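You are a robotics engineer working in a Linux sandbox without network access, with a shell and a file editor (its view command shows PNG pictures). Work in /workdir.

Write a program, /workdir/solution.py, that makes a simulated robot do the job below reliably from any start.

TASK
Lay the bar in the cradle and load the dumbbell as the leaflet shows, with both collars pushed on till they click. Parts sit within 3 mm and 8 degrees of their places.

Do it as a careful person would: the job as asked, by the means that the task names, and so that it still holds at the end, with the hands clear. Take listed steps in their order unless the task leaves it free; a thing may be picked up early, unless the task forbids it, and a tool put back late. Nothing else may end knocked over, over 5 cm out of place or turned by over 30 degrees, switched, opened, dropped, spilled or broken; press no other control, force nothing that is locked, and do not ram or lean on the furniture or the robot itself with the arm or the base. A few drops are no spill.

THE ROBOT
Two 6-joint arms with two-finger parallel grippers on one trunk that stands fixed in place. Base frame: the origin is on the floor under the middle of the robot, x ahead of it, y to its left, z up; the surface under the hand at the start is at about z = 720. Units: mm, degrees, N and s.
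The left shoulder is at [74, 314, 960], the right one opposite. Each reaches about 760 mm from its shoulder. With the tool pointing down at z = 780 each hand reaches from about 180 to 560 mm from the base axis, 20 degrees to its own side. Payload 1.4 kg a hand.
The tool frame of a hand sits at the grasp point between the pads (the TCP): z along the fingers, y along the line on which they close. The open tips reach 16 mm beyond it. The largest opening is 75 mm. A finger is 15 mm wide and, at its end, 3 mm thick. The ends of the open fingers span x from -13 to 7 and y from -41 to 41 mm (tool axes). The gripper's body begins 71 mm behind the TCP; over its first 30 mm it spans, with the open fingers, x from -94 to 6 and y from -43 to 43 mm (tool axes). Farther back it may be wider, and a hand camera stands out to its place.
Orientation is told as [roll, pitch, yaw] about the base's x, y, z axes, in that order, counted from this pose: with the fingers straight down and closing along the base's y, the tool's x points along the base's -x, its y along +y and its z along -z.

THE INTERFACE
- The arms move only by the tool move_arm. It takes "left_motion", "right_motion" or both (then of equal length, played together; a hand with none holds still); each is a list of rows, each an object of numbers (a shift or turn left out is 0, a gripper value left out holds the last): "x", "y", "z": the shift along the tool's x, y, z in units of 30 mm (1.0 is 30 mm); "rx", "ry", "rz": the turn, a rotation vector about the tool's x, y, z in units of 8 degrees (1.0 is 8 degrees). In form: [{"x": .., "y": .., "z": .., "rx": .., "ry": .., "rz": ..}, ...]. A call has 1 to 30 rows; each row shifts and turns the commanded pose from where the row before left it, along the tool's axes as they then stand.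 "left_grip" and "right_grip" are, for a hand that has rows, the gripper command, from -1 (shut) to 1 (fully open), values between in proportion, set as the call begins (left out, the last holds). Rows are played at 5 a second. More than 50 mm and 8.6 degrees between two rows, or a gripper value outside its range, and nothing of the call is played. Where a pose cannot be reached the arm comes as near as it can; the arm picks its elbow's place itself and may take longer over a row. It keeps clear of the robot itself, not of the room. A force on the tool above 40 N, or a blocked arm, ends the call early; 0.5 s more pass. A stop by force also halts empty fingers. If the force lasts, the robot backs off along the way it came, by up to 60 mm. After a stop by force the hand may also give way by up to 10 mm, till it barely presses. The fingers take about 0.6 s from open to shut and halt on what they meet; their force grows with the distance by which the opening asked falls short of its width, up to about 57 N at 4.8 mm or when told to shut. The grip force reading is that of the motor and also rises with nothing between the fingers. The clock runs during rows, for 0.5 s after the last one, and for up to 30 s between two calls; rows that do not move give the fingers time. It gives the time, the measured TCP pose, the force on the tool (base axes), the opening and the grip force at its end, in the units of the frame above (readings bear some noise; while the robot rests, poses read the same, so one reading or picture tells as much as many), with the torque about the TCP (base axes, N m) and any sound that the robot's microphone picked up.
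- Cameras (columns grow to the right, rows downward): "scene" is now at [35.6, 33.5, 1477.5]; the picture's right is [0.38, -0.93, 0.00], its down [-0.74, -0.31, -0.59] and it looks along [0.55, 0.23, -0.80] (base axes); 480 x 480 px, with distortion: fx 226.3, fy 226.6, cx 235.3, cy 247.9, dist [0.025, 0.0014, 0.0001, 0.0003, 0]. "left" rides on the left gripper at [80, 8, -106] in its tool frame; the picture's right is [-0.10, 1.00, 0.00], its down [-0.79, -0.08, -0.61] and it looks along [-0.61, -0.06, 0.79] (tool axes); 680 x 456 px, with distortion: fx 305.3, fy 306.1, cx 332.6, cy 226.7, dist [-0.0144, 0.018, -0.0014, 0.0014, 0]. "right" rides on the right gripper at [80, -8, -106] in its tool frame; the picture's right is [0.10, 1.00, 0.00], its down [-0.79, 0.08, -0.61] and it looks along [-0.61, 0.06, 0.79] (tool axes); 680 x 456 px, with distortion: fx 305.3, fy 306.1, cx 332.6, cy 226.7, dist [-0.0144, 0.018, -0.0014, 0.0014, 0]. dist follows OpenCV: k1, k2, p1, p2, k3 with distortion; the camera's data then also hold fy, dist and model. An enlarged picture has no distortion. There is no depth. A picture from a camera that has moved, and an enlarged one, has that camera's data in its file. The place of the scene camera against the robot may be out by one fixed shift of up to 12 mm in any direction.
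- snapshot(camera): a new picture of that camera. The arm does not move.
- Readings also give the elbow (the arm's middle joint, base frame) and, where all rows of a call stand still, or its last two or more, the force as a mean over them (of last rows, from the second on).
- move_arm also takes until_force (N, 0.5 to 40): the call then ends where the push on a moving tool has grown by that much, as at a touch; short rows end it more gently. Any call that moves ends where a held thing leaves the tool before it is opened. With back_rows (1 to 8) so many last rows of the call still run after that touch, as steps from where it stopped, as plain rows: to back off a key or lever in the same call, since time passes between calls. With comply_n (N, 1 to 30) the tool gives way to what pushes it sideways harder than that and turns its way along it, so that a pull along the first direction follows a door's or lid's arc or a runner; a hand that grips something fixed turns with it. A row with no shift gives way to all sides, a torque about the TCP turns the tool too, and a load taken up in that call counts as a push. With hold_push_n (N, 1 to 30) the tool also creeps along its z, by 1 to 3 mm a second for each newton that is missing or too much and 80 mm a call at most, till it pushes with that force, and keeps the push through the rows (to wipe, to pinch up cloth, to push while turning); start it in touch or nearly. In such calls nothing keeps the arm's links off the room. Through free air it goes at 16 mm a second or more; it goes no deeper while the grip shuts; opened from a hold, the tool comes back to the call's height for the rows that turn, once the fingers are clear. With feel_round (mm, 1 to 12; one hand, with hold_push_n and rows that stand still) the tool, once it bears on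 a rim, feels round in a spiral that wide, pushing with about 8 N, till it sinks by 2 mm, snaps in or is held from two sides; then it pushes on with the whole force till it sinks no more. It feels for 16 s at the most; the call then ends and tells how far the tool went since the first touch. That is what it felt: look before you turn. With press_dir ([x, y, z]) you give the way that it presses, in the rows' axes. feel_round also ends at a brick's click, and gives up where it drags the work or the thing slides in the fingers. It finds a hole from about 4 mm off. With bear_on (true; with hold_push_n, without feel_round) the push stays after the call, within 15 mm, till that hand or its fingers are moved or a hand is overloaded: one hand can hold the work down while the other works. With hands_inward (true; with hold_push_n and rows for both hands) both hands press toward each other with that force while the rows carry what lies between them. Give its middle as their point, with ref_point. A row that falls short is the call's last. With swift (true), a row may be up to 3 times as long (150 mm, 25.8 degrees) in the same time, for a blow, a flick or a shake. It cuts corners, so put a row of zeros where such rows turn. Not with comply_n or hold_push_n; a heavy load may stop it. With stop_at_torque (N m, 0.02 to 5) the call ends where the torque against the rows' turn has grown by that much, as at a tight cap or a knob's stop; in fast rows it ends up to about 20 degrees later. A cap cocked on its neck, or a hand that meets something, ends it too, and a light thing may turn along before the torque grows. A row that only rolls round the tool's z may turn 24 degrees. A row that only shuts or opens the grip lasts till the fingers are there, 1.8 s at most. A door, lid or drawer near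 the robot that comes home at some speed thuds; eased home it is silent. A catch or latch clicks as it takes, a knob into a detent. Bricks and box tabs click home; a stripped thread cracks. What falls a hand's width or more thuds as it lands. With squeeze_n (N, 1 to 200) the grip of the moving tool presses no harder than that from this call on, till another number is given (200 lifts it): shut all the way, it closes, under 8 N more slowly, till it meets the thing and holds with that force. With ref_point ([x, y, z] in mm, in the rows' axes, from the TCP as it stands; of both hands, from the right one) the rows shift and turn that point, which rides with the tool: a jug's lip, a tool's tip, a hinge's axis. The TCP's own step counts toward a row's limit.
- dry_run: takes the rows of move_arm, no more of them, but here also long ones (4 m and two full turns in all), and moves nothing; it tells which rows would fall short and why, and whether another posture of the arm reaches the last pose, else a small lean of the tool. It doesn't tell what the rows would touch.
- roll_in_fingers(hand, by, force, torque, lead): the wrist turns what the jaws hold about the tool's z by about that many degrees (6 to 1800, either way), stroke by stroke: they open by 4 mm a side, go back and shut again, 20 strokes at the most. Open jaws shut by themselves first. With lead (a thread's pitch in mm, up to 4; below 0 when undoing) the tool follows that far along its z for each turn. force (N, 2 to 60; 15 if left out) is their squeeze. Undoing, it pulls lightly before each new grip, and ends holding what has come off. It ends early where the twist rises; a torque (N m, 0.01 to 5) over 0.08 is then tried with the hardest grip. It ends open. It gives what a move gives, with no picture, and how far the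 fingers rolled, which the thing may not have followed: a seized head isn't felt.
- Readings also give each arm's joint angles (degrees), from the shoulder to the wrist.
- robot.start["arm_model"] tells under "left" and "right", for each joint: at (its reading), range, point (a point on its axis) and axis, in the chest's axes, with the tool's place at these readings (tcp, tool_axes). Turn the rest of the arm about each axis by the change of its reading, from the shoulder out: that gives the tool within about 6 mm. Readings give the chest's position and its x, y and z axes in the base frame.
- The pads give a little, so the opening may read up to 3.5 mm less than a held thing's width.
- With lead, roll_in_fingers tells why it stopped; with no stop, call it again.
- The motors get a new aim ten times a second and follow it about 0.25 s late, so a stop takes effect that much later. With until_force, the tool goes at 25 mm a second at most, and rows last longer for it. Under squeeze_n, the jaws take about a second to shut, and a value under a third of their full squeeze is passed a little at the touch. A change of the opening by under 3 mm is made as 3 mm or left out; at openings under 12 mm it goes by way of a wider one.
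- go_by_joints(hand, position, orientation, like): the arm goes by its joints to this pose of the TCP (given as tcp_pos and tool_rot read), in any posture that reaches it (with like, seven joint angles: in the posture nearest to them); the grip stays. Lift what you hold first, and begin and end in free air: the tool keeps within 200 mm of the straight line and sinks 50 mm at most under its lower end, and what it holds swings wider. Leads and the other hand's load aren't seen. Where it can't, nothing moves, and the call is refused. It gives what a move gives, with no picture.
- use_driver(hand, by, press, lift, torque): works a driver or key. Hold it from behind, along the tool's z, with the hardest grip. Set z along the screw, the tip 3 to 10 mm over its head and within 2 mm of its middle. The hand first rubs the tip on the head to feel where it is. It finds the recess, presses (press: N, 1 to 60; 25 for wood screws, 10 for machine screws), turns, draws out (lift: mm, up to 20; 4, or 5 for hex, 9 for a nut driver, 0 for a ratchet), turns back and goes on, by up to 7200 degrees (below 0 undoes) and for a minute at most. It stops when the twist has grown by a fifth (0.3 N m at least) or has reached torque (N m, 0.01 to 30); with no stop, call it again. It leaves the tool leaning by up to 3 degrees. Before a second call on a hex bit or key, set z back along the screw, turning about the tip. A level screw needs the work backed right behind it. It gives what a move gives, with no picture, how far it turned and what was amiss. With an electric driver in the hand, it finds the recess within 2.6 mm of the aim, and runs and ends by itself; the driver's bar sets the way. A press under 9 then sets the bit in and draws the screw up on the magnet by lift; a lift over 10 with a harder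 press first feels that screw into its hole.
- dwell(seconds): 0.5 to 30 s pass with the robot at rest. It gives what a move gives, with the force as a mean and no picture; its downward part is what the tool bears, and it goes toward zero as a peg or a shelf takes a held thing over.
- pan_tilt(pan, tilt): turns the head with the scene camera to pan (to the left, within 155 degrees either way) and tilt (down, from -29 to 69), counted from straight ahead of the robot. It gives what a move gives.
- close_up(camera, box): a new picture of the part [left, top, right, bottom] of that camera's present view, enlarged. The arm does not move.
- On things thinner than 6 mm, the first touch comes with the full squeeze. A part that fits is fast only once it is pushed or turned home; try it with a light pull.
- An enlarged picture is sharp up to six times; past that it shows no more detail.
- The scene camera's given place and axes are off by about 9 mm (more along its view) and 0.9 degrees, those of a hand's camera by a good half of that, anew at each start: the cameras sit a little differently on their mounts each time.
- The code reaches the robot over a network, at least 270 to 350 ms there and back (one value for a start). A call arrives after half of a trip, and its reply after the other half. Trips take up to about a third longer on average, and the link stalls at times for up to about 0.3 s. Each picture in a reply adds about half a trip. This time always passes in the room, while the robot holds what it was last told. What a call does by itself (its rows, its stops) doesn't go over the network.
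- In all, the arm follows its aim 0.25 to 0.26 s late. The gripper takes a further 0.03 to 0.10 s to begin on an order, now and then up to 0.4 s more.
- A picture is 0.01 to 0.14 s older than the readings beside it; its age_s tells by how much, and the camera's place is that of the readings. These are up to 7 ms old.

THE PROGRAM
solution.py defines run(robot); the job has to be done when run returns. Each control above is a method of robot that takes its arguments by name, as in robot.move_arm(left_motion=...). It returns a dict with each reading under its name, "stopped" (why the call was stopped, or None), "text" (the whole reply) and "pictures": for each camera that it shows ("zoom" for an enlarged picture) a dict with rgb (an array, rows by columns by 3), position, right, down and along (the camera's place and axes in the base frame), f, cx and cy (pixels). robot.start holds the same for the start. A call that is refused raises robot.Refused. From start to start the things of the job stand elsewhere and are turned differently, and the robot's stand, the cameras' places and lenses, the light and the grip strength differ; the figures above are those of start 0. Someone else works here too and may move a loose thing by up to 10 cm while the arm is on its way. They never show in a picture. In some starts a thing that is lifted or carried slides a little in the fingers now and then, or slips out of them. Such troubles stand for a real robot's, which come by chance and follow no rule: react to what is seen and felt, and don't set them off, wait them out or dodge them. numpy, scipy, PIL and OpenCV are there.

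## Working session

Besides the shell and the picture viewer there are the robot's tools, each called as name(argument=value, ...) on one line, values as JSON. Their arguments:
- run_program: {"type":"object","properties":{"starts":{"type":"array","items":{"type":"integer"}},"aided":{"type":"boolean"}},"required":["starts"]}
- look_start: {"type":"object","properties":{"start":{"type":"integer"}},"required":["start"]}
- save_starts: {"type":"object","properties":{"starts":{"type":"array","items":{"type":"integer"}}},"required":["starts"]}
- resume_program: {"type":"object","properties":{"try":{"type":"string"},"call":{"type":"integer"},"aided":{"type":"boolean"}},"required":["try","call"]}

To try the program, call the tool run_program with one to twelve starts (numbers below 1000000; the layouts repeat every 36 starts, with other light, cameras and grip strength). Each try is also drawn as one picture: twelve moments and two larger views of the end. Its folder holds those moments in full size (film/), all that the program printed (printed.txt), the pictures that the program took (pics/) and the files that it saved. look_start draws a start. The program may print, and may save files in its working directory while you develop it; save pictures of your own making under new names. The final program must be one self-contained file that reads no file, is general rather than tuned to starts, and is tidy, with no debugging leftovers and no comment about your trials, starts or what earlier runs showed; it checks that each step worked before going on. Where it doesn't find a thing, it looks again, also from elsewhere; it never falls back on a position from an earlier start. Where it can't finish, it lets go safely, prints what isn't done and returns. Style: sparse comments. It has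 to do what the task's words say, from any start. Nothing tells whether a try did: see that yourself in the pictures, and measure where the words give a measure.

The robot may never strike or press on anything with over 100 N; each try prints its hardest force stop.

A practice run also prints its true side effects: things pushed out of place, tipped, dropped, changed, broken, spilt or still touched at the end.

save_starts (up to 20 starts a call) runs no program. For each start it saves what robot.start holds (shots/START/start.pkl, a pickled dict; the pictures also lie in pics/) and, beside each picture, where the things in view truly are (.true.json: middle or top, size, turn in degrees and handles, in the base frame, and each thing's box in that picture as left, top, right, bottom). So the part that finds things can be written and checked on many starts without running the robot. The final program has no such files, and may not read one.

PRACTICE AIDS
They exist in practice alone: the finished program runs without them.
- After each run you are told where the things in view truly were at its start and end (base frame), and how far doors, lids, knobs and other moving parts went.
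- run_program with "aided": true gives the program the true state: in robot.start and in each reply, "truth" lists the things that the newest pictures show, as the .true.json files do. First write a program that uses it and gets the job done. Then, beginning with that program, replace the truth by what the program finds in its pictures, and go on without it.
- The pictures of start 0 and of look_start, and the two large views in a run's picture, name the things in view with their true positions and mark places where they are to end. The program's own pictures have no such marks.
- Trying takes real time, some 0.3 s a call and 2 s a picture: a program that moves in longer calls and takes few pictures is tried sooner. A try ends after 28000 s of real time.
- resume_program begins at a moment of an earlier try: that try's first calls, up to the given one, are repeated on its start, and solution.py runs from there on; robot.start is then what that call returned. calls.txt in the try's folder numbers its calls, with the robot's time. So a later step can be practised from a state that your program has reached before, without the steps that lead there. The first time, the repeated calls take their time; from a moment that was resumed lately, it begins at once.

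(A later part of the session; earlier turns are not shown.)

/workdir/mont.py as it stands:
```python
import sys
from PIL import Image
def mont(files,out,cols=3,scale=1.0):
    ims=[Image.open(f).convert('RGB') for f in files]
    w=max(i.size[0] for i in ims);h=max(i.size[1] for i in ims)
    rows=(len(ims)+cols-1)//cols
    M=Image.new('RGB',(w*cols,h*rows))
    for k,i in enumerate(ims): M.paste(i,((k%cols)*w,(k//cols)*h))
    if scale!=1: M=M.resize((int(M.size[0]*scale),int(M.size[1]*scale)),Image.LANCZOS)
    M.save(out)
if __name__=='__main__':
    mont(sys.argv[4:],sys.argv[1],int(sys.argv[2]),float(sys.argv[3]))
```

```bash
cd /workdir; python3 show.py 13 13 20 91; python3 show.py 13 30 22 45; python3 mont.py tmp/m.png 2 1 $(ls runs/013_start13/ov_*.jpg | sed -n '14p;15p') $(ls runs/013_start30/ov_*.jpg | sed -n '6p;7p')
```

```text
20 l 1 to [471. 228. 745.] err [-1.9  0.9 -1.5] [-0.  -0.1  0.7 -0.5  0.1  0. ]
21 l 1 to [471. 228. 744.] err [ 4.5 -0.7  1.7] [ 0.   0.1 -0.7 -0.   0.2 -0.1]
22 l 1 to [471. 228. 745.] err [ 1.  -0.5  0.4] [ 0.   0.2 -0.4  0.2  0.   0.1]
23 l 1 to [471. 228. 745.] err [ 0.  -0.2 -0.1] [ 0.  -0.   0.1 -0.1  0.   0.1]
25 l 8 to [470. 227. 790.] err [-1.2 -0.3 -3.3] [ 0.1  0.6 -0.2  0.2  0.1 -0.2]
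26 LOOK cra81 bar92 | bar[-101.    35.    -4.5] e[ 0.9  0.2 -0. ]
27 l 11 to [569. 192. 839.] err [-0.4  0.3  7.1] [-0.1 -1.2  0.6  0.  -0.2 -0.2]
28 LOOK cra75 bar78 | bar[ 1.  -1.  59.5] e[-0.3  0.1 -1. ]
29 l 7 to [570. 192. 817.] err [ 0.5 -1.2  2.3] [ 0.1 -0.4  0.2 -0.2 -0.1  0.2]
30 LOOK cra88 bar76 | bar[ 2.  -1.  31.5] e[-0.6 -0.5 -1.1]
31 l 1 to [569. 192. 817.] err [-0.2 -0.  -4.6] [-0.   0.4  0.2 -0.5 -0.1 -0.1]
32 l 1 to [570. 191. 817.] err [-0.6  0.3 -4.2] [ 0.   0.1  0.8 -0.9  0.1  0. ]
33 l 1 to [570. 192. 817.] err [-1.3  0.2 -4.2] [ 0.  -0.1  1.1 -1.  -0.   0. ]
34 l 1 to [570. 191. 817.] err [-2.2  0.8 -2.8] [-0.   0.1  0.4  0.  -0.  -0. ]
35 l 1 to [570. 191. 817.] err [-0.7 -0.   1.2] [ 0.  -0.  -0.2  0.5 -0.  -0.1]
36 l 15 to [569. 191. 789.] err [-0.3  0.4  2.3] [ 0.1 -0.1 -0.3  0.5  0.3  0.2]
37 l 2 to [570. 192. 789.] err [0.  1.7 3.3] [-0.1 -0.1 -0.5  0.8  0.4  0.2]
38 LOOK cra92 bar75 | bar[0.  0.  2.5] e[0.1 0.  0.1]
39 l 1 to [570. 192. 792.] err [-1.5  0.1 -0.3] [ 0.  -0.2  0.6 -0.2  0.   0. ]
41 l 6 to [561. 191. 836.] err [-0.3 -0.2 -1.7] [-0.   0.8 -1.3  1.  -0.1  0.2]
42 LOOK cra86 yel94 bar81 | bar[-1.   0.   2.5] e[ 0.2 -0.5  0.3]
43 l 15 to [510. 365. 891.] err [ 0.6 -0.5  2.4] [ 0.1  0.1 -0.8  0.7  0.  -0.5]
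44 LOOK cra95 blu94 blu92 col42 bar80 | 
45 l 2 to [514. 366. 861.] err [-1.9 -1.6 -7.1] [ 0.2  0.5  0.8 -0.7  0.1  0.1]
46 LOOK cra92 blu94 blu90 col52 bar84 | 
47 l 1 to [517. 366. 846.] err [-2.3 -1.1 -2.2] [0.1 0.2 0.2 0.3 0.1 0.2]
48 l 1 to [517. 366. 846.] err [ 0.7  1.6 -0.4] [-0.2  0.1 -0.  -0.2 -0.  -0. ]
49 l 1 to [517. 366. 845.] err [2.  0.5 0.4] [ 0.   0.  -0.2 -0.3  0.2  0.2]
50 l 1 to [517. 366. 846.] err [ 2.   0.3 -0.1] [-0.   0.   0.  -0.5  0.   0.1]
51 l 1 to [517. 366. 846.] err [0.9 0.2 1.8] [-0.   0.1 -0.6  0.4 -0.1  0.1]
52 l 1 to [517. 366. 846.] err [ 0.4 -0.2  0.1] [ 0.   0.1 -0.3  0.2  0.1  0.3]
53 l 6 to [522. 366. 816.] err [ 0.5 -1.5 -0.2] [ 0.1  0.1 -0.1 -0.  -0.2  0.1]
54 LOOK cra87 blu95 blu79 col67 bar75 | blu[-39.  178.   -7.5] e[ 0.8  0.8 -0.8]
55 l 1 to [522. 367. 816.] err [-0.   0.5 -0.1] [ 0.   0.   0.  -0.   0.3 -0.1]
57 l 8 to [522. 367. 860.] err [-0.3 -1.   0.4] [ 0.  -0.  -0.1  0.2 -0.2 -0.1]
58 LOOK cra91 blu94 blu90 col49 bar78 | blu[-40.  178.   35.5] e[-0.   0.1 -0.5]
59 l 23 to [551.  41. 819.] err [12.  -6.2 19.3] [ 0.4 -1.2 -0.9 -1.6  1.6  0.2]
60 LOOK cra76 blu80 yel100 yel57 bar76 | blu[  17.  -154.    23.5] e[ 1.1  0.2 -0.4]
61 l 9 to [550.  57. 819.] err [-2.5  1.3 -2.3] [-0.  -0.3  1.  -0.4 -0.2  0.1]
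62 LOOK cra77 blu83 yel28 yel33 bar89 | yel[ -71.  -144.   -18.5] e[22.8 -4.6 -0.5] blu[  -5.  -133.    -3.5] e[ 2.   0.3 -0.8]
63 l 1 to [550.  57. 819.] err [-2.9  0.1 -2. ] [-0.  -0.1  0.5  0.  -0.6 -0.1]
64 l 1 to [550.  57. 818.] err [-1.7 -0.7  1.2] [ 0.  -0.  -0.4  0.8 -0.4  0. ]
65 l 1 to [550.  57. 819.] err [ 1.2 -1.5  2.4] [-0.   0.  -0.5  0.3 -0.4 -0.2]
66 l 1 to [550.  57. 819.] err [-1.5  0.2 -0.4] [-0.  -0.   0.   0.3 -0.2  0. ]
67 l 1 to [550.  57. 819.] err [-2.4  1.4 -2.1] [-0.  -0.1  0.5  0.1  0.   0.3]
68 l 1 to [550.  58. 818.] err [-2.5  1.5 -0.9] [-0.   0.1 -0.1  0.9  0.1  0.2]
69 l 10 to [548.  77. 817.] err [ -1.6 -12.   -3.2] [ 0.8  0.7 -0.6 -0.6 -1.3  0.3]
70 LOOK cra77 blu83 yel31 yel14 bar79 | bar[-1.   0.   2.5] e[ 0.6 -0.7 -1. ] yel[ -71.  -144.   -18.5] e[22.8 -4.6 -0.5] blu[  -7.  -127.    -5.5] e[ 2.8  0.3 -0.2]
71 l 18 to [550. 118. 819.] err [ -5.9 -47.   -1.8] [ 2.9  0.9 -0.5 -2.9 -6.   1. ]
72 l 16 to [550. 118. 819.] err [ -6.  -45.4  -1.4] [ 2.8  0.6  0.1 -3.3 -5.8  0.8]
73 l 16 to [550. 118. 819.] err [ -5.2 -43.8  -1.6] [ 2.7  0.6  0.2 -3.6 -5.6  0.5]
74 LOOK cra29 blu83 yel0 yel8 bar74 | bar[-1.   1.   2.5] e[ 0.6 -1.7 -1. ] blu[  -9.  -127.    -0.5] e[ 3.9  6.9 -1.2]
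75 l 1 to [545.  73. 818.] err [-7.3 -5.2 -4.4] [ 0.4  0.2  0.3  0.5 -1.4  0.2]
77 l 9 to [510.  75. 855.] err [ 0.6  1.  -1.5] [-0.2  0.2  0.1 -0.2 -0.2 -0.1]
78 LOOK cra74 blu0 yel15 yel9 col93 bar72 | 
79 l 16 to [502. 425. 890.] err [-0.9  0.9 -4.6] [-0.1  0.6  0.  -0.1 -0.  -0.1]
80 LOOK cra91 blu89 col36 bar67 | 
81 l 2 to [507. 426. 861.] err [-2.1 -0.3 -3.6] [-0.1  0.2  0.5 -0.1 -0.   0.1]
82 LOOK cra88 blu87 col26 bar55 | 
83 l 1 to [509. 426. 846.] err [-3.2  0.  -2.2] [-0.1  0.1  0.4  0.2  0.  -0.1]
84 l 1 to [509. 426. 846.] err [2.6 0.9 0.4] [-0.   0.1 -0.2 -0.4 -0.1 -0.2]
85 l 1 to [509. 426. 847.] err [ 0.2 -0.2 -0.3] [-0.  -0.   0.1 -0.2 -0.1 -0.1]
86 l 6 to [515. 426. 816.] err [ 0.2 -0.3 -0.8] [-0.   0.2 -0.3  0.2 -0.3 -0.2]
87 LOOK cra100 blu81 col22 bar67 | blu[-46.  238.   -7.5] e[ 0.8 -0.2 -0.4]
88 l 1 to [514. 426. 817.] err [-1.1 -0.5 -0.8] [ 0.  -0.2  0.6 -0.3  0.1  0.1]
89 l 1 to [514. 426. 817.] err [-0.3 -0.   0.6] [ 0.   0.1 -0.3  0.4  0.1  0.1]
91 STOP stopped in row 7 (left hand): the held thing left the tool; the commanded pose is now the measured one
91 l 8 to [514. 426. 861.] err [7.  2.6 6.7] [-0.  -1.8  1.8 -3.   0.1 -0.2]
22 l 1 to [325. 113. 773.] err [-0.4  0.4  0.1] [ 0.  -0.   0.   0.1  0.1  0. ]
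23 l 5 to [325. 112. 744.] err [-0.1 -1.3 -0.3] [ 0.2  0.1 -0.  -0.2  0.   0. ]
24 LOOK bar80 | bar[-240.   -35.   -44.5] e[-2.4 -0.2  0.5]
25 l 1 to [325. 112. 746.] err [-1.1  1.1 -1. ] [-0.1  0.2  0.   0.1 -0.1  0.2]
26 l 1 to [324. 112. 746.] err [-0.2 -0.  -0.4] [ 0.   0.1 -0.1 -0.   0.1  0.3]
28 l 8 to [324. 112. 790.] err [ 2.  -1.5  0.2] [-0.1  0.  -0.2 -0.3 -0.2 -0.3]
29 LOOK cra81 bar67 | bar[-239.   -38.     0.5] e[-1.3 -1.8  1. ]
30 l 18 to [566. 150. 838.] err [ 3.5 -1.  14.3] [-0.1 -1.9  0.5 -0.6 -0.2 -0. ]
31 LOOK cra88 bar57 | bar[ 2.  -2.  65.5] e[-0.7 -0.9 -0.1]
32 l 8 to [566. 151. 816.] err [ 2.4 -2.3  6.8] [-0.  -0.7 -0.2 -0.1 -0.4 -0.2]
33 LOOK cra81 bar63 | bar[ 2.  -1.  35.5] e[-0.2 -2.1 -0.1]
34 l 1 to [566. 150. 816.] err [ 0.7  0.1 -2.4] [-0.1  0.5 -0.5  0.1 -0.2 -0.1]
35 l 1 to [566. 151. 816.] err [ 0.1 -0.2 -0.7] [-0.   0.1 -0.1 -0.1 -0.1  0.2]
36 l 14 to [566. 150. 788.] err [ 1.3  1.6 16. ] [-0.  -1.1 -1.3  2.1  0.7  0.1]
37 l 4 to [565. 155. 798.] err [ 2.2 -2.4  7.9] [ 0.4 -0.3 -0.9  0.5  0.9  0.7]
38 l 12 to [565. 145. 799.] err [0.1 3.9 4.8] [-0.2 -0.9  0.8  0.   0.6  0. ]
39 l 16 to [565. 160. 798.] err [ 1.5 -6.5  7.2] [ 0.8 -0.3 -0.9  0.2  0.7  1.3]
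40 l 21 to [566. 139. 799.] err [-0.   9.6  5.2] [-0.8 -0.9  0.8  0.6  0.5 -0.1]
41 l 7 to [565. 151. 788.] err [ 1.4  0.8 15.9] [-0.  -0.8 -2.   2.4  0.6  1.3]
42 LOOK cra85 bar41 | bar[ 1.   3.  14.5] e[-0.7 -1.6  1.2]
43 l 1 to [566. 152. 804.] err [-0.4  0.5  0.2] [-0.  -0.4  0.8 -0.5  0.1  0.1]
45 l 6 to [557. 147. 848.] err [-1.5  2.7 -9.4] [-0.2  1.8 -1.4  1.1 -0.  -0.1]
```

View /workdir/tmp/m.png

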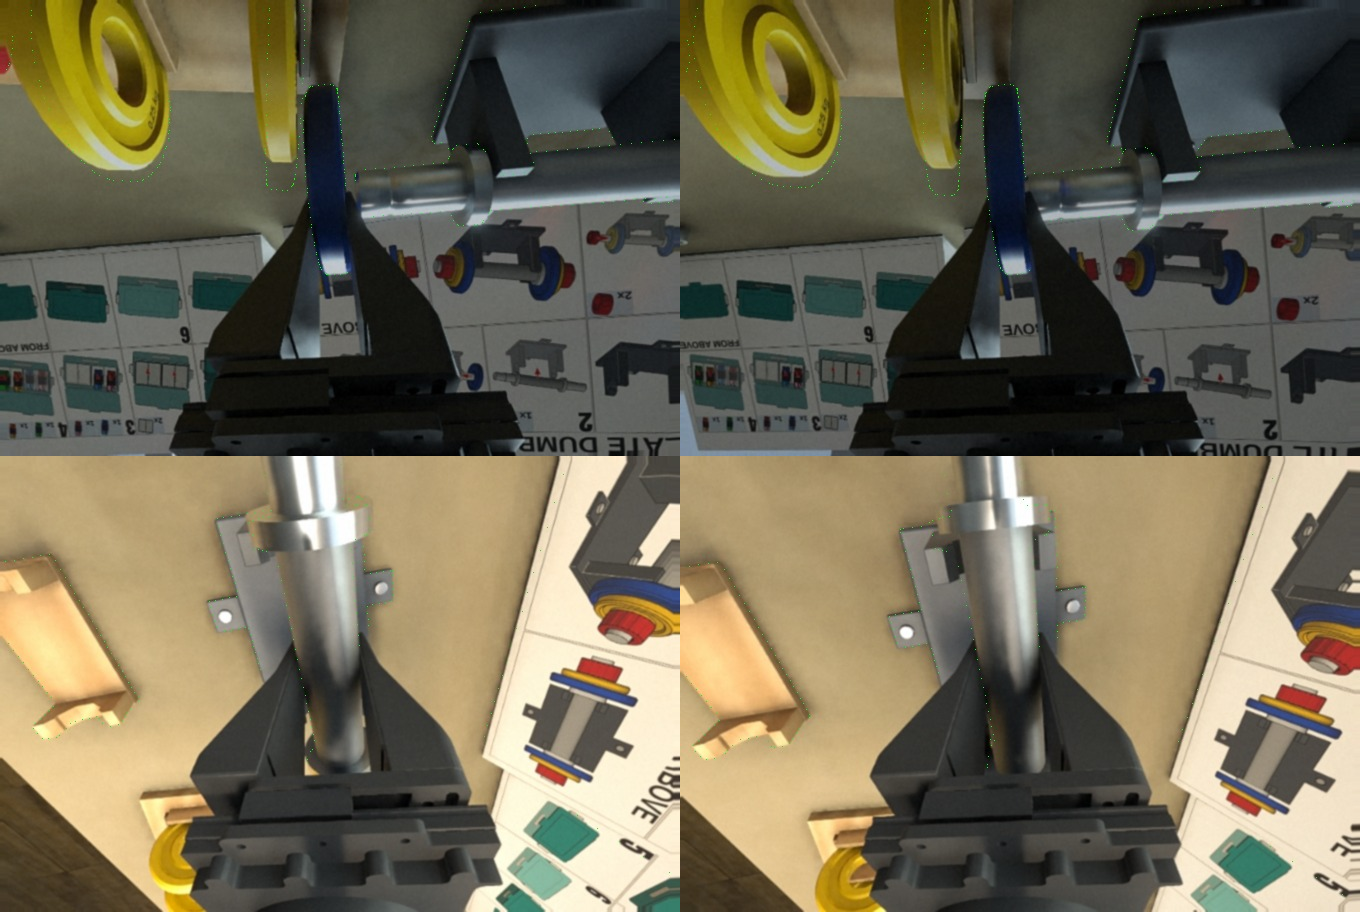

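```bash
cd /workdir && wc -l src/*.py && cat src/a_base.py src/b_shapes.py
```

```text
  151 src/a_base.py
  127 src/b_shapes.py
  224 src/c_view.py
  204 src/d_arm.py
   46 src/dev.py
  263 src/e_world.py
   23 src/exp_arm.py
  149 src/f_plan.py
  190 src/g_job.py
 1377 total
import functools
import itertools
import types

import cv2
import numpy as np
from scipy.spatial import ConvexHull
from scipy.spatial.transform import Rotation

EX, EY, EZ = np.eye(3)
DOWN = np.diag([-1.0, 1.0, -1.0])
TABLE = 720.0


# ---------------------------------------------------------------- poses

def unit(v):
    v = np.asarray(v, float)
    return v / np.maximum(np.linalg.norm(v, axis=-1, keepdims=True), 1e-12)


def norm(v):
    return float(np.linalg.norm(v))


def rot(vec):
    return cv2.Rodrigues(np.asarray(vec, float).reshape(3, 1))[0]


def rotvec(R):
    return Rotation.from_matrix(R).as_rotvec()


def about(axis, degrees):
    return rot(unit(axis) * np.radians(degrees))


def pose(p=(0, 0, 0), R=None):
    T = np.eye(4)
    T[:3, 3] = p
    if R is not None:
        T[:3, :3] = R
    return T


def inv(T):
    return pose(-T[:3, :3].T @ T[:3, 3], T[:3, :3].T)


def apply(T, points):
    return np.asarray(points, float) @ T[:3, :3].T + T[:3, 3]


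def shifted(T, by):
    return pose(T[:3, 3] + by, T[:3, :3])


def gap(A, B):
    """Distance (mm) and angle (degrees) between two poses."""
    c = (np.trace(A[:3, :3].T @ B[:3, :3]) - 1) / 2
    return norm(A[:3, 3] - B[:3, 3]), float(np.degrees(np.arccos(np.clip(c, -1, 1))))


def blend(A, B, s):
    turn = rotvec(A[:3, :3].T @ B[:3, :3])
    return pose(A[:3, 3] + s * (B[:3, 3] - A[:3, 3]), A[:3, :3] @ rot(s * turn))


def hand_rot(yaw, lean):
    """Fingers down, leant forward by lean, then turned about the vertical."""
    return about(EZ, yaw) @ about(EY, -lean) @ DOWN


# ---------------------------------------------------------------- kinematics

class Chain:
    """Six-joint model of one arm; angles in radians."""

    def __init__(self, start, side):
        m = start["arm_model"][side]
        use = [0, 1, 3, 4, 5, 6]
        chest = np.array(start["chest position"], float)
        self.at = np.radians(m["at"])[use]
        self.range = np.radians(m["range"])[use]
        self.range[2, 0] += np.radians(16.5)  # keeps the elbow off full stretch
        self.point = np.array(m["point"], float)[use] + chest
        self.axis = unit(np.array(m["axis"], float)[use])
        R = Rotation.from_matrix(np.array(m["tool_axes"]).T).as_matrix()
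        self.tool = pose(m["tcp"] + chest, R)
        p, a = self.point, self.axis
        wrist = p[5] + a[5] * ((p[4] - p[5]) @ a[5])
        self.wrist = apply(inv(self.tool), wrist)
        out = np.cross(a[1], EZ)
        self.heading = np.arctan2(out[1], out[0])
        flat = [complex((x - p[0]) @ out, x[2]) for x in (p[1], p[2], p[3], wrist)]
        self.shoulder = flat[0]
        self.links = np.diff(flat)
        self.sign5 = np.sign(a[4] @ np.cross(R[:, 2], a[1]))
        self.sign6 = np.sign(a[5] @ R[:, 2])
        self.wrist_at = self._wrist_angles(R, a[1])

    @staticmethod
    def _wrist_angles(R, across):
        n = np.cross(across, R[:, 2])
        return np.array([np.arcsin(np.clip(R[:, 2] @ across, -1, 1)), np.arctan2(-n @ R[:, 1], n @ R[:, 0])])

    def frames(self, q):
        T = np.eye(4)
        points, axes = [], []
        for p, a, d in zip(self.point, self.axis, q - self.at):
            points.append(apply(T, p))
            axes.append(T[:3, :3] @ a)
            R = rot(a * d)
            T = T @ pose(p - R @ p, R)
        return T @ self.tool, np.array(points), np.array(axes)

    def fk(self, q):
        return self.frames(q)[0]

    def jacobian(self, q, at=None):
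        T, points, axes = self.frames(q)
        at = T[:3, 3] if at is None else at
        return np.vstack([np.cross(axes, at - points).T, axes.T])

    def ik(self, T):
        """Joint angles for a tool pose, or None where the arm is too short."""
        R = T[:3, :3]
        w = apply(T, self.wrist)
        dx, dy = w[:2] - self.point[0][:2]
        heading = np.arctan2(dy, dx)
        out = np.array([np.cos(heading), np.sin(heading), 0])
        last = complex(R[:, 2] @ out, R[2, 2])
        l1, l2, l3 = abs(self.links)
        reach = complex(np.hypot(dx, dy), w[2]) - l3 * last / abs(last) - self.shoulder
        c = (abs(reach) ** 2 - l1 * l1 - l2 * l2) / (2 * l1 * l2)
        if abs(c) > 1:
            return None
        bend = np.exp(-1j * np.arccos(c))
        upper = reach / (l1 + l2 * bend)
        turn = -np.angle(np.array([upper, upper * bend, last]) / self.links)
        d5, d6 = self._wrist_angles(R, np.array([-out[1], out[0], 0])) - self.wrist_at
        q = self.at + [(heading - self.heading) * self.axis[0][2], turn[0], turn[1] - turn[0],
                       turn[2] - turn[1], d5 * self.sign5, d6 * self.sign6]
        mid = self.range.mean(1)
        return (q - mid + np.pi) % (2 * np.pi) - np.pi + mid

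    def margin(self, q):
        """Degrees to the nearest joint end."""
        if q is None:
            return -90.0
        return float(np.degrees(min((q - self.range[:, 0]).min(), (self.range[:, 1] - q).min())))


# ---------------------------------------------------------------- shapes

def box(xs, ys, zs):
    return np.array([[x, y, z] for x in xs for y in ys for z in zs], float)


def lathe(profile, n=48):
    """Points of a solid turned about y, from (radius, y) pairs."""
    a = np.arange(n) * 2 * np.pi / n
    return np.vstack([np.c_[r * np.cos(a), np.full(n, y), r * np.sin(a)] for r, y in profile])


class Shape:
    """A union of convex solids, with sample points along their edges."""

    def __init__(self, solids, step=2.5):
        self.planes, rows = [], []
        for k, points in enumerate(solids):
            hull = ConvexHull(points)
            normals = hull.equations[:, :3]
            self.planes.append(np.unique(hull.equations.round(4), axis=0))
            for i, m in zip(*np.nonzero(hull.neighbors > np.arange(len(normals))[:, None])):
                j = hull.neighbors[i, m]
                if normals[i] @ normals[j] < 0.9999:
                    a, b = points[np.delete(hull.simplices[i], m)]
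                    n = max(1, round(norm(b - a) / step))
                    rest = [*unit(b - a), *normals[i], *normals[j], k]
                    rows += [[*(a + (b - a) * (t + 0.5) / n), *rest] for t in range(n)]
        self.points, self.tangent, self.face1, self.face2, solid = np.hsplit(np.array(rows), [3, 6, 9, 12])
        self.solid = solid[:, 0]
        self.few = np.random.default_rng(0).permutation(self.points)[:500]
        self.radius = np.linalg.norm(self.points, axis=1).max()

    def hides(self, eye, points, grow, far=1.0, own=None):
        """Which sight lines meet the shape before far times the distance of their point."""
        hidden = np.zeros(len(points), bool)
        if not len(points) or np.linalg.norm(np.cross(unit(points - eye), eye), axis=1).min() > self.radius + grow:
            return hidden
        for k, planes in enumerate(self.planes):
            rate = (points - eye) @ planes[:, :3].T + 1e-9
            t = (grow - planes[:, :3] @ eye - planes[:, 3]) / rate
            hit = np.where(rate < 0, t, 0).max(1) < np.where(rate > 0, t, far).min(1)
            hidden |= hit if own is None else hit & (own != k)
        return hidden

    def outline(self, eye):
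        """Silhouette points seen from eye, with their outward normals."""
        sight = eye - self.points
        i = np.nonzero(((sight * self.face1).sum(1) > 0) != ((sight * self.face2).sum(1) > 0))[0]
        i = i[~self.hides(eye, self.points[i], 0.4, 3.0, self.solid[i])]
        normals = unit(np.cross(self.tangent[i], sight[i]))
        return self.points[i], normals * np.sign((normals * (self.face1[i] + self.face2[i])).sum(1))[:, None]

    def distance(self, points):
        return np.min([(points @ p[:, :3].T + p[:, 3]).max(1) for p in self.planes], axis=0)


SHOULDER, BAR_END, SLEEVE, GRIP = 66.0, 119.0, 12.5, 14.0
SEAT_HEIGHT = 65.5
TIP = 16.0


def forked_stand(base, inner, outer, top, mouth, notch):
    """A plate with two notched posts."""
    solids = [base]
    for s in (-1, 1):
        ys = (s * inner, s * outer)
        solids.append(box((-24, 24), ys, (1, notch)))
        horn = ((25.8, 1), (25.8, top), (mouth, top), (15, top - 4.7), (15, 1))
        solids += [np.array([[t * x, y, z] for y in ys for x, z in horn]) for t in (-1, 1)]
    return solids


def bar_solids():
    solids = [lathe([(GRIP, -59), (GRIP, 59)], 32)]
    for s in (-1, 1):
        solids.append(lathe([(20.8, s * 58), (20.8, s * SHOULDER)], 32))
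        solids.append(lathe([(SLEEVE, s * 65), (SLEEVE, s * (BAR_END - 2)), (SLEEVE - 2, s * BAR_END)], 32))
    return solids


def disc(radius, half, chamfer):
    r, h = radius - chamfer, half - chamfer
    return [lathe([(r, -half), (radius, -h), (radius, h), (r, half)], 2 * int(radius))]


# Sections of a finger: z, front x, back x, inner y, outer y.
FINGER = [(TIP, 6.7, -5.6, 0.0, 2.8), (-11.3, 7, -29.1, 0.9, 7.5), (-45, 7, -56.6, 2.7, 21.7), (-64, 7, -94, 4, 30)]


def finger_solids(opening, sections):
    return [np.array([[x, s * (opening / 2 + y), z] for z, front, back, inner, outer in sections[k:k + 2]
                      for x in (front, back) for y in (inner, outer)])
            for s in (-1, 1) for k in range(len(sections) - 1)]


@functools.lru_cache(maxsize=200)
def finger_shape(opening):
    return Shape(finger_solids(opening, FINGER[:3]), 1.5)


@functools.lru_cache(maxsize=200)
def hand_shape(opening, camera_y=None):
    wide = max(52, opening / 2 + 31)
    solids = [box((-100, 8), (-wide, wide), (-95, -62)), box((-100, -14), (-30, 30), (-200, -95))]
    if camera_y is not None:
        solids.append(box((70, 98), (camera_y - 14, camera_y + 14), (-128, -98)))
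    return Shape(finger_solids(opening, FINGER) + solids, 7)


class Kind:
    def __init__(self, colour, solids, radius=0.0, half=0.0, weight=0.0, slot_height=0.0, step=2.5):
        self.colour, self.shape = colour, Shape(solids, step)
        self.radius, self.half, self.weight, self.slot_height = radius, half, weight, slot_height


CRADLE = Kind("dark", forked_stand(box((-44.8, 44.8), (-60, 60), (0, 5.7)), 43.1, 56.9, 73.8, 19.2, 51)
              + [box((-66.2, 66.2), (-11.2, 11.2), (0, 3))])
BAR = Kind("steel", bar_solids(), 21, BAR_END, 5.8)
BLUE = Kind("blue", disc(48, 7, 2), 48, 7, 4.9, 58, 1.5)
YELLOW = Kind("yellow", disc(37, 5.5, 2), 37, 5.5, 2.5, 47, 1.5)
COLLAR = Kind("red", disc(22, 11, 1.6), 22, 11, 0.5, 32, 1.5)
BAR_REST = Kind("wood", forked_stand(box((-26, 26), (-55, 55), (0, 6)), 41.2, 52.8, 34, 16, 18))
LEAFLET = Kind("paper", [np.array([[x, y, z] for y in (-210, 210) for x, z in ((0, 0), (193, 0), (134, 265))], float)],
               step=8)
```

```bash
cd /workdir && cat src/c_view.py src/d_arm.py
```

```text
# ---------------------------------------------------------------- pictures

def ramp(x, low, high):
    return np.clip((x - low) / (high - low), 0, 1)


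def chroma(rgb):
    """Blue against red, green against both, and brightness, all as logarithms."""
    r, g, b = np.moveaxis(np.log(np.asarray(rgb, np.float32) + 6), -1, 0)
    return np.stack([b - r, g - (r + b) / 2, g], -1)


def likeness(colour, c, table):
    """How well colours suit a material, judged against the colour of the table."""
    u, v, w = np.moveaxis(c - table, -1, 0)
    if colour == "blue":
        return ramp(u, 0.5, 0.8)
    if colour == "yellow":
        glare = 0.8 * ramp(c[..., 2], 5.49, 5.53)
        return np.maximum(ramp(v - 0.1 * u, 0.09, 0.2) * ramp(w, -1.6, -1.1) * ramp(-u, 0, 0.15), glare)
    if colour == "red":
        return ramp(-v - 0.3 * u, 0.17, 0.35) * ramp(-v, 0.05, 0.15) * ramp(0.3 * v - u, -0.25, -0.1)
    if colour == "wood":
        return ramp(-u - 2 * v, 0.08, 0.18) * ramp(v, -0.2, -0.1) * ramp(w, -1.0, -0.7) * ramp(u, -0.8, -0.6)
    if colour == "paper":
        return ramp(0.15 * u - v, 0.025, 0.055) * ramp(u, -0.03, 0.03) * ramp(-u, -0.4, -0.3) * ramp(w, -0.5, -0.3)
    grey = ramp(u, 0.1, 0.22) * ramp(-u, -0.8, -0.6)
    if colour == "dark":
        return grey * ramp(-w, -0.2, 0.1)
    if colour == "finger":
        return np.maximum(ramp(-w, 0.1, 0.8), 0.7 * grey)
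    return grey * ramp(w, -0.6, -0.25)


def sample(image, uv):
    uv = np.asarray(uv, np.float32)
    return cv2.remap(image, uv[..., 0], uv[..., 1], cv2.INTER_LINEAR, borderMode=cv2.BORDER_REPLICATE)


class View:
    """A picture without distortion, and the camera's pose as the robot tells it."""

    def __init__(self, camera, picture):
        self.camera = camera
        rgb, self.f = np.ascontiguousarray(picture["rgb"]), picture["f"]
        self.centre = np.array([picture["cx"], picture["cy"]]) - 0.5
        self.size = np.array(rgb.shape[1::-1])
        if picture.get("dist") is not None:
            ideal = np.array([[self.f, 0, self.centre[0]], [0, self.f, self.centre[1]], [0, 0, 1]])
            K = ideal.copy()
            K[1, 1] = picture.get("fy", self.f)
            maps = cv2.initUndistortRectifyMap(K, np.array(picture["dist"], float), None, ideal,
                                               rgb.shape[1::-1], cv2.CV_32FC1)
            rgb = cv2.remap(rgb, *maps, cv2.INTER_CUBIC, borderMode=cv2.BORDER_REPLICATE)
        self.rgb = cv2.GaussianBlur(rgb.astype(np.float32), (0, 0), 0.7)
        axes = np.array([picture[k] for k in ("right", "down", "along")], float).T
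        self.told = pose(picture["position"], Rotation.from_matrix(axes).as_matrix())
        self.chroma = chroma(self.rgb)
        self.table = None
        self._maps = {}

    def project(self, X):
        return X[..., :2] / np.maximum(X[..., 2:], 1) * self.f + self.centre

    def shows(self, X, border=5):
        uv = self.project(X)
        return (X[..., 2] > 25) & (uv > border).all(-1) & (uv < self.size - 1 - border).all(-1)

    def map(self, colour, blur=0):
        if (colour, blur) not in self._maps:
            self._maps[colour, blur] = (cv2.blur(self.map(colour), (2 * blur + 1,) * 2) if blur else
                                        likeness(colour, self.chroma, self.table).astype(np.float32))
        return self._maps[colour, blur]

    def contrast(self, colour, uv, normals, width):
        """For each candidate outline: how much more the inside has the colour than the outside."""
        image = self.map(colour, int(width * 0.7))
        return (sample(image, uv - width * normals) - sample(image, uv + width * normals)).mean(-1)

    def edges(self, colour, uv, normals, reach):
        """Distance along each normal to the likeliest edge, and how clear that edge is."""
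        t = np.arange(-2 * int(reach + 3.5), 2 * int(reach + 3.5) + 1) / 2
        line = uv[:, None] + normals[:, None] * t[:, None]
        along = normals[:, None, ::-1] * [1, -1]
        rgb = sum(sample(self.rgb, line + k * along) for k in (-1, 0, 1)) / 3
        like = likeness(colour, chroma(rgb), self.table)
        slope = np.linalg.norm(rgb[:, 7:-5] - rgb[:, 5:-7], axis=-1)
        t = t[6:-6]
        suits = (like[:, 1:-11] + 0.1) * (1.1 - like[:, 11:-1]) + (0.3 if colour in ("steel", "finger") else 0)
        peak = np.zeros(slope.shape, bool)
        peak[:, 1:-1] = (slope[:, 1:-1] >= slope[:, :-2]) & (slope[:, 1:-1] > slope[:, 2:])
        merit = np.minimum(slope, 25) * suits * peak * np.exp(-0.5 * (t / reach) ** 2)
        i, j = np.arange(len(uv)), merit.argmax(1).clip(1, len(t) - 2)
        a, b, c = slope[i, j - 1], slope[i, j], slope[i, j + 1]
        offset = t[j] + 0.25 * np.clip((a - c) / np.minimum(a - 2 * b + c, -1e-6), -1, 1)
        return offset, ramp(merit[i, j], 1.5, 8)


# ---------------------------------------------------------------- estimation

def twist(d):
    return pose(d[:3], rot(d[3:]))


def adjoint(T):
    R = T[:3, :3]
    return np.block([[R, np.cross(T[:3, 3], R.T).T], [np.zeros((3, 3)), R]])


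def spread(mm, degrees):
    """Covariance of a twist."""
    return np.diag(np.r_[np.broadcast_to(mm, 3), np.radians(np.broadcast_to(degrees, 3))] ** 2)


class Filter:
    """One Kalman filter over all poses and calibration terms, in blocks of six."""

    def __init__(self):
        self.blocks = []
        self.cov = np.zeros((0, 0))

    def add(self, value, cov):
        block = types.SimpleNamespace(value=value, at=slice(len(self.cov), len(self.cov) + 6))
        self.blocks.append(block)
        self.cov = np.pad(self.cov, (0, 6))
        self.loosen(block, cov)
        return block

    def loosen(self, block, cov):
        self.cov[block.at, block.at] += cov

    def rows(self, *parts):
        H = np.zeros((6, len(self.cov)))
        for block, matrix in parts:
            H[:, block.at] += matrix
        return H

    def reset(self, block, value, H, cov):
        """Give a block a new value, whose error is H times the state's plus noise."""
        F = np.eye(len(self.cov))
        F[block.at] = H
        self.cov = F @ self.cov @ F.T
        block.value = value
        self.loosen(block, cov)

    def update(self, H, prior, moved, posterior):
        """Take in that H times the state, of covariance prior, was found to have moved."""
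        gain = self.cov @ H.T @ np.linalg.inv(prior)
        self.cov -= gain @ (prior - posterior) @ gain.T
        self.cov = (self.cov + self.cov.T) / 2
        step = gain @ moved
        for block in self.blocks:
            d = step[block.at]
            if block.value.ndim == 1:
                block.value = block.value + d
                continue
            block.value, carry = block.value @ twist(d), adjoint(inv(twist(d)))
            self.cov[block.at] = carry @ self.cov[block.at]
            self.cov[:, block.at] = self.cov[:, block.at] @ carry.T


def image_outline(view, M, outline, most=None):
    """Pixels of a body's outline, their normals, and their change with a twist of the body."""
    points, normals = (a[::len(a) // most + 1] if most else a for a in outline(M))
    X, R = apply(M, points), M[:3, :3]
    rates = (R[None, :2] - (X[:, :2] / X[:, 2:])[..., None] * R[2]) * (view.f / X[:, 2])[:, None, None]
    rates = np.concatenate([rates, np.cross(points[:, None], rates)], -1)
    return view.project(X), unit((normals @ R.T)[:, :2]), rates


def rough_fit(view, M, prior, outlines):
    """The twist from the pose M (camera frame) that best lays coloured outlines on the picture."""
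    rng = np.random.default_rng(0)
    stiffness = np.linalg.inv(prior)
    d, cov = np.zeros(6), prior * 1.5
    for _ in range(10):
        parts = [(colour, *image_outline(view, M @ twist(d), outline, 120)) for colour, outline in outlines]
        parts = [part for part in parts if len(part[1]) >= 15]
        if not parts:
            return None
        tries = rng.normal(size=(700, 6)) @ np.linalg.cholesky(cov).T
        merit, widest = -0.004 * (((d + tries) @ stiffness) * (d + tries)).sum(1), 0
        for colour, uv, normals, rates in parts:
            J = np.einsum("ni,nij->nj", normals, rates)
            width = np.sqrt(((J @ cov) * J).sum(1).mean())
            widest = max(widest, width)
            moved = uv + (rates @ tries.T).transpose(2, 0, 1)
            merit += view.contrast(colour, moved, normals, np.clip(width / 2, 2.5, 10)) / len(parts) ** 0.5
        if widest < 2:
            break
        best = tries[np.argsort(-merit)[:20]]
        d, cov = d + best[:6].mean(0), np.cov(best.T) + 0.08 * cov
    return d


def fit_outline(view, colour, M, prior, outline):
    """Fit a body's pose in the camera's frame to the edges in the picture.

    Gives the twist from M, its covariance and the share of the outline that lies on edges,
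    or None if too little of the body is in view.
    """
    d = rough_fit(view, M, prior, [(colour, outline)])
    if d is None:
        return None
    # The last unknown is a common shift of all edges, as blur and glare make it.
    base = np.pad(np.linalg.inv(prior), (0, 1))
    base[6, 6] = 0.2 ** -2
    for reach in (7, 5, 4, 3, 2.5, 2.5):
        uv, normals, rates = image_outline(view, M @ twist(d), outline)
        if len(uv) < 15:
            return None
        offset, clear = view.edges(colour, uv, normals, reach)
        J = np.c_[np.einsum("ni,nij->nj", normals, rates), np.ones(len(uv))]
        step = np.zeros(7)
        for scale in (reach / 2, reach / 2.5, reach / 3):
            miss = offset - J @ step
            weight = clear / (1 + (miss / scale) ** 2) ** 2 * min(0.3, 25 / len(uv)) / 0.35 ** 2
            info = base + J.T @ (J * weight[:, None])
            step = np.linalg.solve(info, J.T @ (weight * offset) - base @ np.r_[d, 0])
        d = d + step[:6]
    support = np.mean((abs(offset - J @ step) < 1.3) & (clear > 0.15))
    return d, np.linalg.inv(info)[:6, :6], support


# ---------------------------------------------------------------- arms

STIFFNESS = np.array([80.0, 80, 80, 10, 10, 10]) * 1000
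FRICTION = np.radians([0.3, 1.3, 0.8, 0.75, 0.55, 0.6])
OPEN = 75.0


class Trouble(Exception):
    """A step did not work."""


class Arm:
    """One arm: its readings, its calibration and a controller for its soft, sticky joints."""

    def __init__(self, robot, side, filt):
        self.robot, self.side, self.filter = robot, side, filt
        self.sign = 1 if side == "left" else -1
        self.chain = Chain(robot.start, side)
        self.command = self.chain.tool
        self.camera_told = inv(self.chain.tool) @ View(side, robot.start["pictures"][side]).told
        self.held, self.bears, self.push = None, 0.0, np.zeros(3)
        self.way = np.zeros(6)
        self.lead = np.c_[np.zeros(6), FRICTION]
        self.lead_cov = np.tile(np.diag(np.radians([0.3, 0.2]) ** 2), (6, 1, 1))
        self.heard = ""
        self.read(robot.start)
        centre = adjoint(pose([350, 100 * self.sign, 850]))
        self.base = filt.add(np.eye(4), centre @ spread(14, 0.4) @ centre.T)
        self.offsets = filt.add(np.zeros(6), np.diag(np.radians([0.8, 1.2, 1.2, 2.5, 2.5, 2.5]) ** 2))
        self.flex = filt.add(np.zeros(6), np.diag(np.radians([0.05, 0.1, 0.1, 0.5, 0.6, 0.6]) ** 2))
        self.drift = filt.add(np.eye(4), spread(0.8, 0.2))
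        self.mount = filt.add(np.eye(4), spread([3, 3, 6], 0.3))
        self.seen_at = self.chain.tool
        middle = pose([380, 150 * self.sign, 830], DOWN)
        H = (adjoint(inv(middle)) @ self.rates(self.chain.ik(middle)))[:3]
        prior = H @ filt.cov @ H.T
        filt.update(H, prior, np.zeros(3), np.linalg.inv(np.linalg.inv(prior) + np.eye(3) / 8 ** 2))

    def read(self, reply):
        turn = Rotation.from_euler("xyz", reply[self.side + "_tool_rot"], degrees=True).as_matrix()
        q = self.chain.ik(pose(reply[self.side + "_tcp_pos"], turn @ DOWN))
        self.q = np.radians(reply[self.side + "_joint angles"])[[0, 1, 3, 4, 5, 6]] if q is None else q
        self.opening = round(max(reply[self.side + "_opening"], 0.0), 1)

    def torques(self, q):
        """Joint torques (N mm) from the arm's own weight, and from its load and its push."""
        tool, points, axes = self.chain.frames(q)
        own = np.zeros(6)
        for at, weight, joints in ((points[1:3].mean(0), 14, 2), (points[2:4].mean(0), 10, 3),
                                   (points[3:5].mean(0), 4.5, 4), (apply(tool, [-44, 0, -108]), 11, 6)):
            own[:joints] -= weight * np.cross(axes, at - points)[:joints, 2]
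        at = apply(tool, self.held.block.value[:3, 3]) if self.held else tool[:3, 3]
        return own, np.cross(axes, at - points) @ (-self.bears * EZ - self.push)

    def true_joints(self, q):
        return q + self.offsets.value + self.flex.value * sum(self.torques(q)) / 1000

    def pose_at(self, q):
        return self.base.value @ self.chain.fk(self.true_joints(q)) @ self.drift.value

    @property
    def T(self):
        return self.pose_at(self.q)

    @property
    def camera(self):
        return self.T @ self.camera_told @ self.mount.value

    def rates(self, q=None):
        """The hand's twist in the base frame for a change of the filter's state."""
        q = self.q if q is None else q
        _, points, axes = self.chain.frames(self.true_joints(q))
        screws = adjoint(self.base.value) @ np.c_[np.cross(points, axes), axes].T
        return self.filter.rows((self.base, adjoint(self.base.value)), (self.offsets, screws),
                                (self.flex, screws * sum(self.torques(q)) / 1000),
                                (self.drift, adjoint(self.pose_at(q))))

    def sync(self, view):
        """Take the joints from a picture's data, and let the local error age with the way gone."""
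        told = view.told @ inv(self.camera_told)
        q = self.chain.ik(told)
        self.q = self.q if q is None else q
        mm, degrees = gap(told, self.seen_at)
        keep = np.exp(-(4 + mm + 3 * degrees) / 300)
        self.filter.reset(self.drift, blend(np.eye(4), self.drift.value, keep),
                          self.filter.rows((self.drift, keep * np.eye(6))), (1 - keep ** 2) * spread(0.8, 0.2))
        self.seen_at = told

    def solver(self):
        """A quick inverse of pose_at, good enough for planning."""
        before, after, shift = inv(self.base.value), inv(self.drift.value), self.true_joints(self.q) - self.q

        def solve(T):
            q = self.chain.ik(before @ T @ after)
            return None if q is None else q - shift
        return solve

    def joints_for(self, T):
        true = self.chain.ik(inv(self.base.value) @ T @ inv(self.drift.value))
        if true is None:
            raise Trouble(f"the {self.side} arm cannot reach {T[:3, 3].round()}")
        q = true
        for _ in range(2):
            q = q + true - self.true_joints(q)
        return q

    def play(self, commands, opening=None, **options):
        """Send commanded poses, one a row. Gives the reason of an early stop, if any."""
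        poses = [self.command]
        for T in commands:
            mm, degrees = gap(poses[-1], T)
            n = int(max(mm / 48, degrees / 8.2)) + 1
            poses += [blend(poses[-1], T, (k + 1) / n) for k in range(n)]
        if opening is not None:
            options[self.side + "_grip"] = float(np.clip(2 * opening / OPEN - 1, -1, 1))
        for first in range(0, len(poses) - 1, 30):
            part = poses[first:first + 31]
            steps = [inv(A) @ B for A, B in zip(part, part[1:])]
            rows = [dict(zip(("x", "y", "z", "rx", "ry", "rz"),
                             np.r_[D[:3, 3] / 30, np.degrees(rotvec(D[:3, :3])) / 8].tolist())) for D in steps]
            reply = self.robot.move_arm(**{self.side + "_motion": rows}, **options)
            self.read(reply)
            self.heard += reply["text"].lower()
            self.command = part[-1]
            if reply["stopped"]:
                self.command = self.chain.fk(self.q)
                self.way[:] = 0
                return reply["stopped"]
        return None

    def aim(self, q):
        """The joint command that brings the arm to q against its load and its friction."""
        aim = q - self.torques(q)[1] / STIFFNESS + self.lead[:, 0] + self.way * self.lead[:, 1]
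        return np.clip(aim, *(self.chain.range + np.radians([0.5, -0.5])).T)

    def follow(self, path, opening=None, free=True):
        """Move through joint angles, one set a row. In free air, learn the joints' sag and friction."""
        start, at, aims = self.q, self.q.copy(), []
        for q in path:
            moves = abs(q - at) > np.radians(0.1)
            self.way, at = np.where(moves, np.sign(q - at), self.way), np.where(moves, q, at)
            aims.append(self.aim(at))
        last = self.chain.ik(self.command)
        aims = np.array([aims[0] if last is None else last] * 2 + aims + aims[-1:] * 3)
        eased = 0.35 * aims[2:] + 0.45 * aims[1:-1] + 0.2 * aims[:-2]
        stopped = self.play(map(self.chain.fk, eased), opening)
        if stopped:
            raise Trouble(f"the {self.side} arm {stopped}")
        for j in np.nonzero(at != start)[0] if free else ():
            self.lead_cov[j] += np.diag(np.radians([0.2, 0.1]) ** 2) * min(1, 0.04 + abs(at - start).max())
            h = np.array([1, self.way[j]])
            gain = self.lead_cov[j] @ h / (h @ self.lead_cov[j] @ h + np.radians(0.15) ** 2)
            self.lead[j] += gain * np.clip(at[j] - self.q[j], -0.02, 0.02)
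            self.lead_cov[j] -= np.outer(gain, h @ self.lead_cov[j])

    def line(self, T, step=20.0, start=None):
        """Joint angles along the straight way to a pose."""
        start = self.T if start is None else start
        mm, degrees = gap(start, T)
        n = int(max(mm / step, degrees / min(6, step / 2))) + 1
        return [self.joints_for(blend(start, T, (k + 1) / n)) for k in range(n)]

    def slide(self, T, step=20.0, **options):
        self.follow(self.line(T, step), **options)

    def settle(self, T, within=0.7, tries=6):
        """Bring the held thing, or else the fingertips, exactly to a pose, by as few joints as will do."""
        point = self.held.block.value[:3, 3] if self.held else [0, 0, TIP / 2]
        lever = 55 if self.held and self.held.kind is BAR else 25
        for _ in range(tries):
            now = self.T
            miss = np.r_[apply(T, point) - apply(now, point), lever * rotvec(T[:3, :3] @ now[:3, :3].T)]
            if norm(miss) < within:
                break
            J = self.chain.jacobian(self.q, apply(self.chain.fk(self.q), point)) * np.repeat([1, lever], 3)[:, None]
            options = []
            for used in itertools.product((0, 1), repeat=6):
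                step = np.linalg.lstsq(J * used, miss, rcond=None)[0]
                step *= abs(step) > np.radians(0.1)
                scatter = np.radians(0.13) * norm(J * (step != 0))
                options.append((np.hypot(norm(J @ step - miss), scatter), step))
            step = min(options, key=lambda o: o[0])[1]
            if not step.any():
                break
            self.follow([self.q + step])

    def grip(self, opening, rows=4, **options):
        self.play([self.command] * rows, opening, **options)

    def take_command(self):
        """Set the commanded pose, which no reading tells, to the present one."""
        T = self.chain.fk(self.q)
        turn = Rotation.from_matrix(T[:3, :3] @ DOWN).as_euler("xyz", degrees=True)
        try:
            self.read(self.robot.go_by_joints(hand=self.side, position=T[:3, 3].tolist(), orientation=turn.tolist(),
                                              like=np.insert(np.degrees(self.q), 2, 0).tolist()))
        except self.robot.Refused:
            pass
        self.command = T

    def shape(self, opening=None):
        return hand_shape(round(self.opening if opening is None else opening), 8 * self.sign)
```

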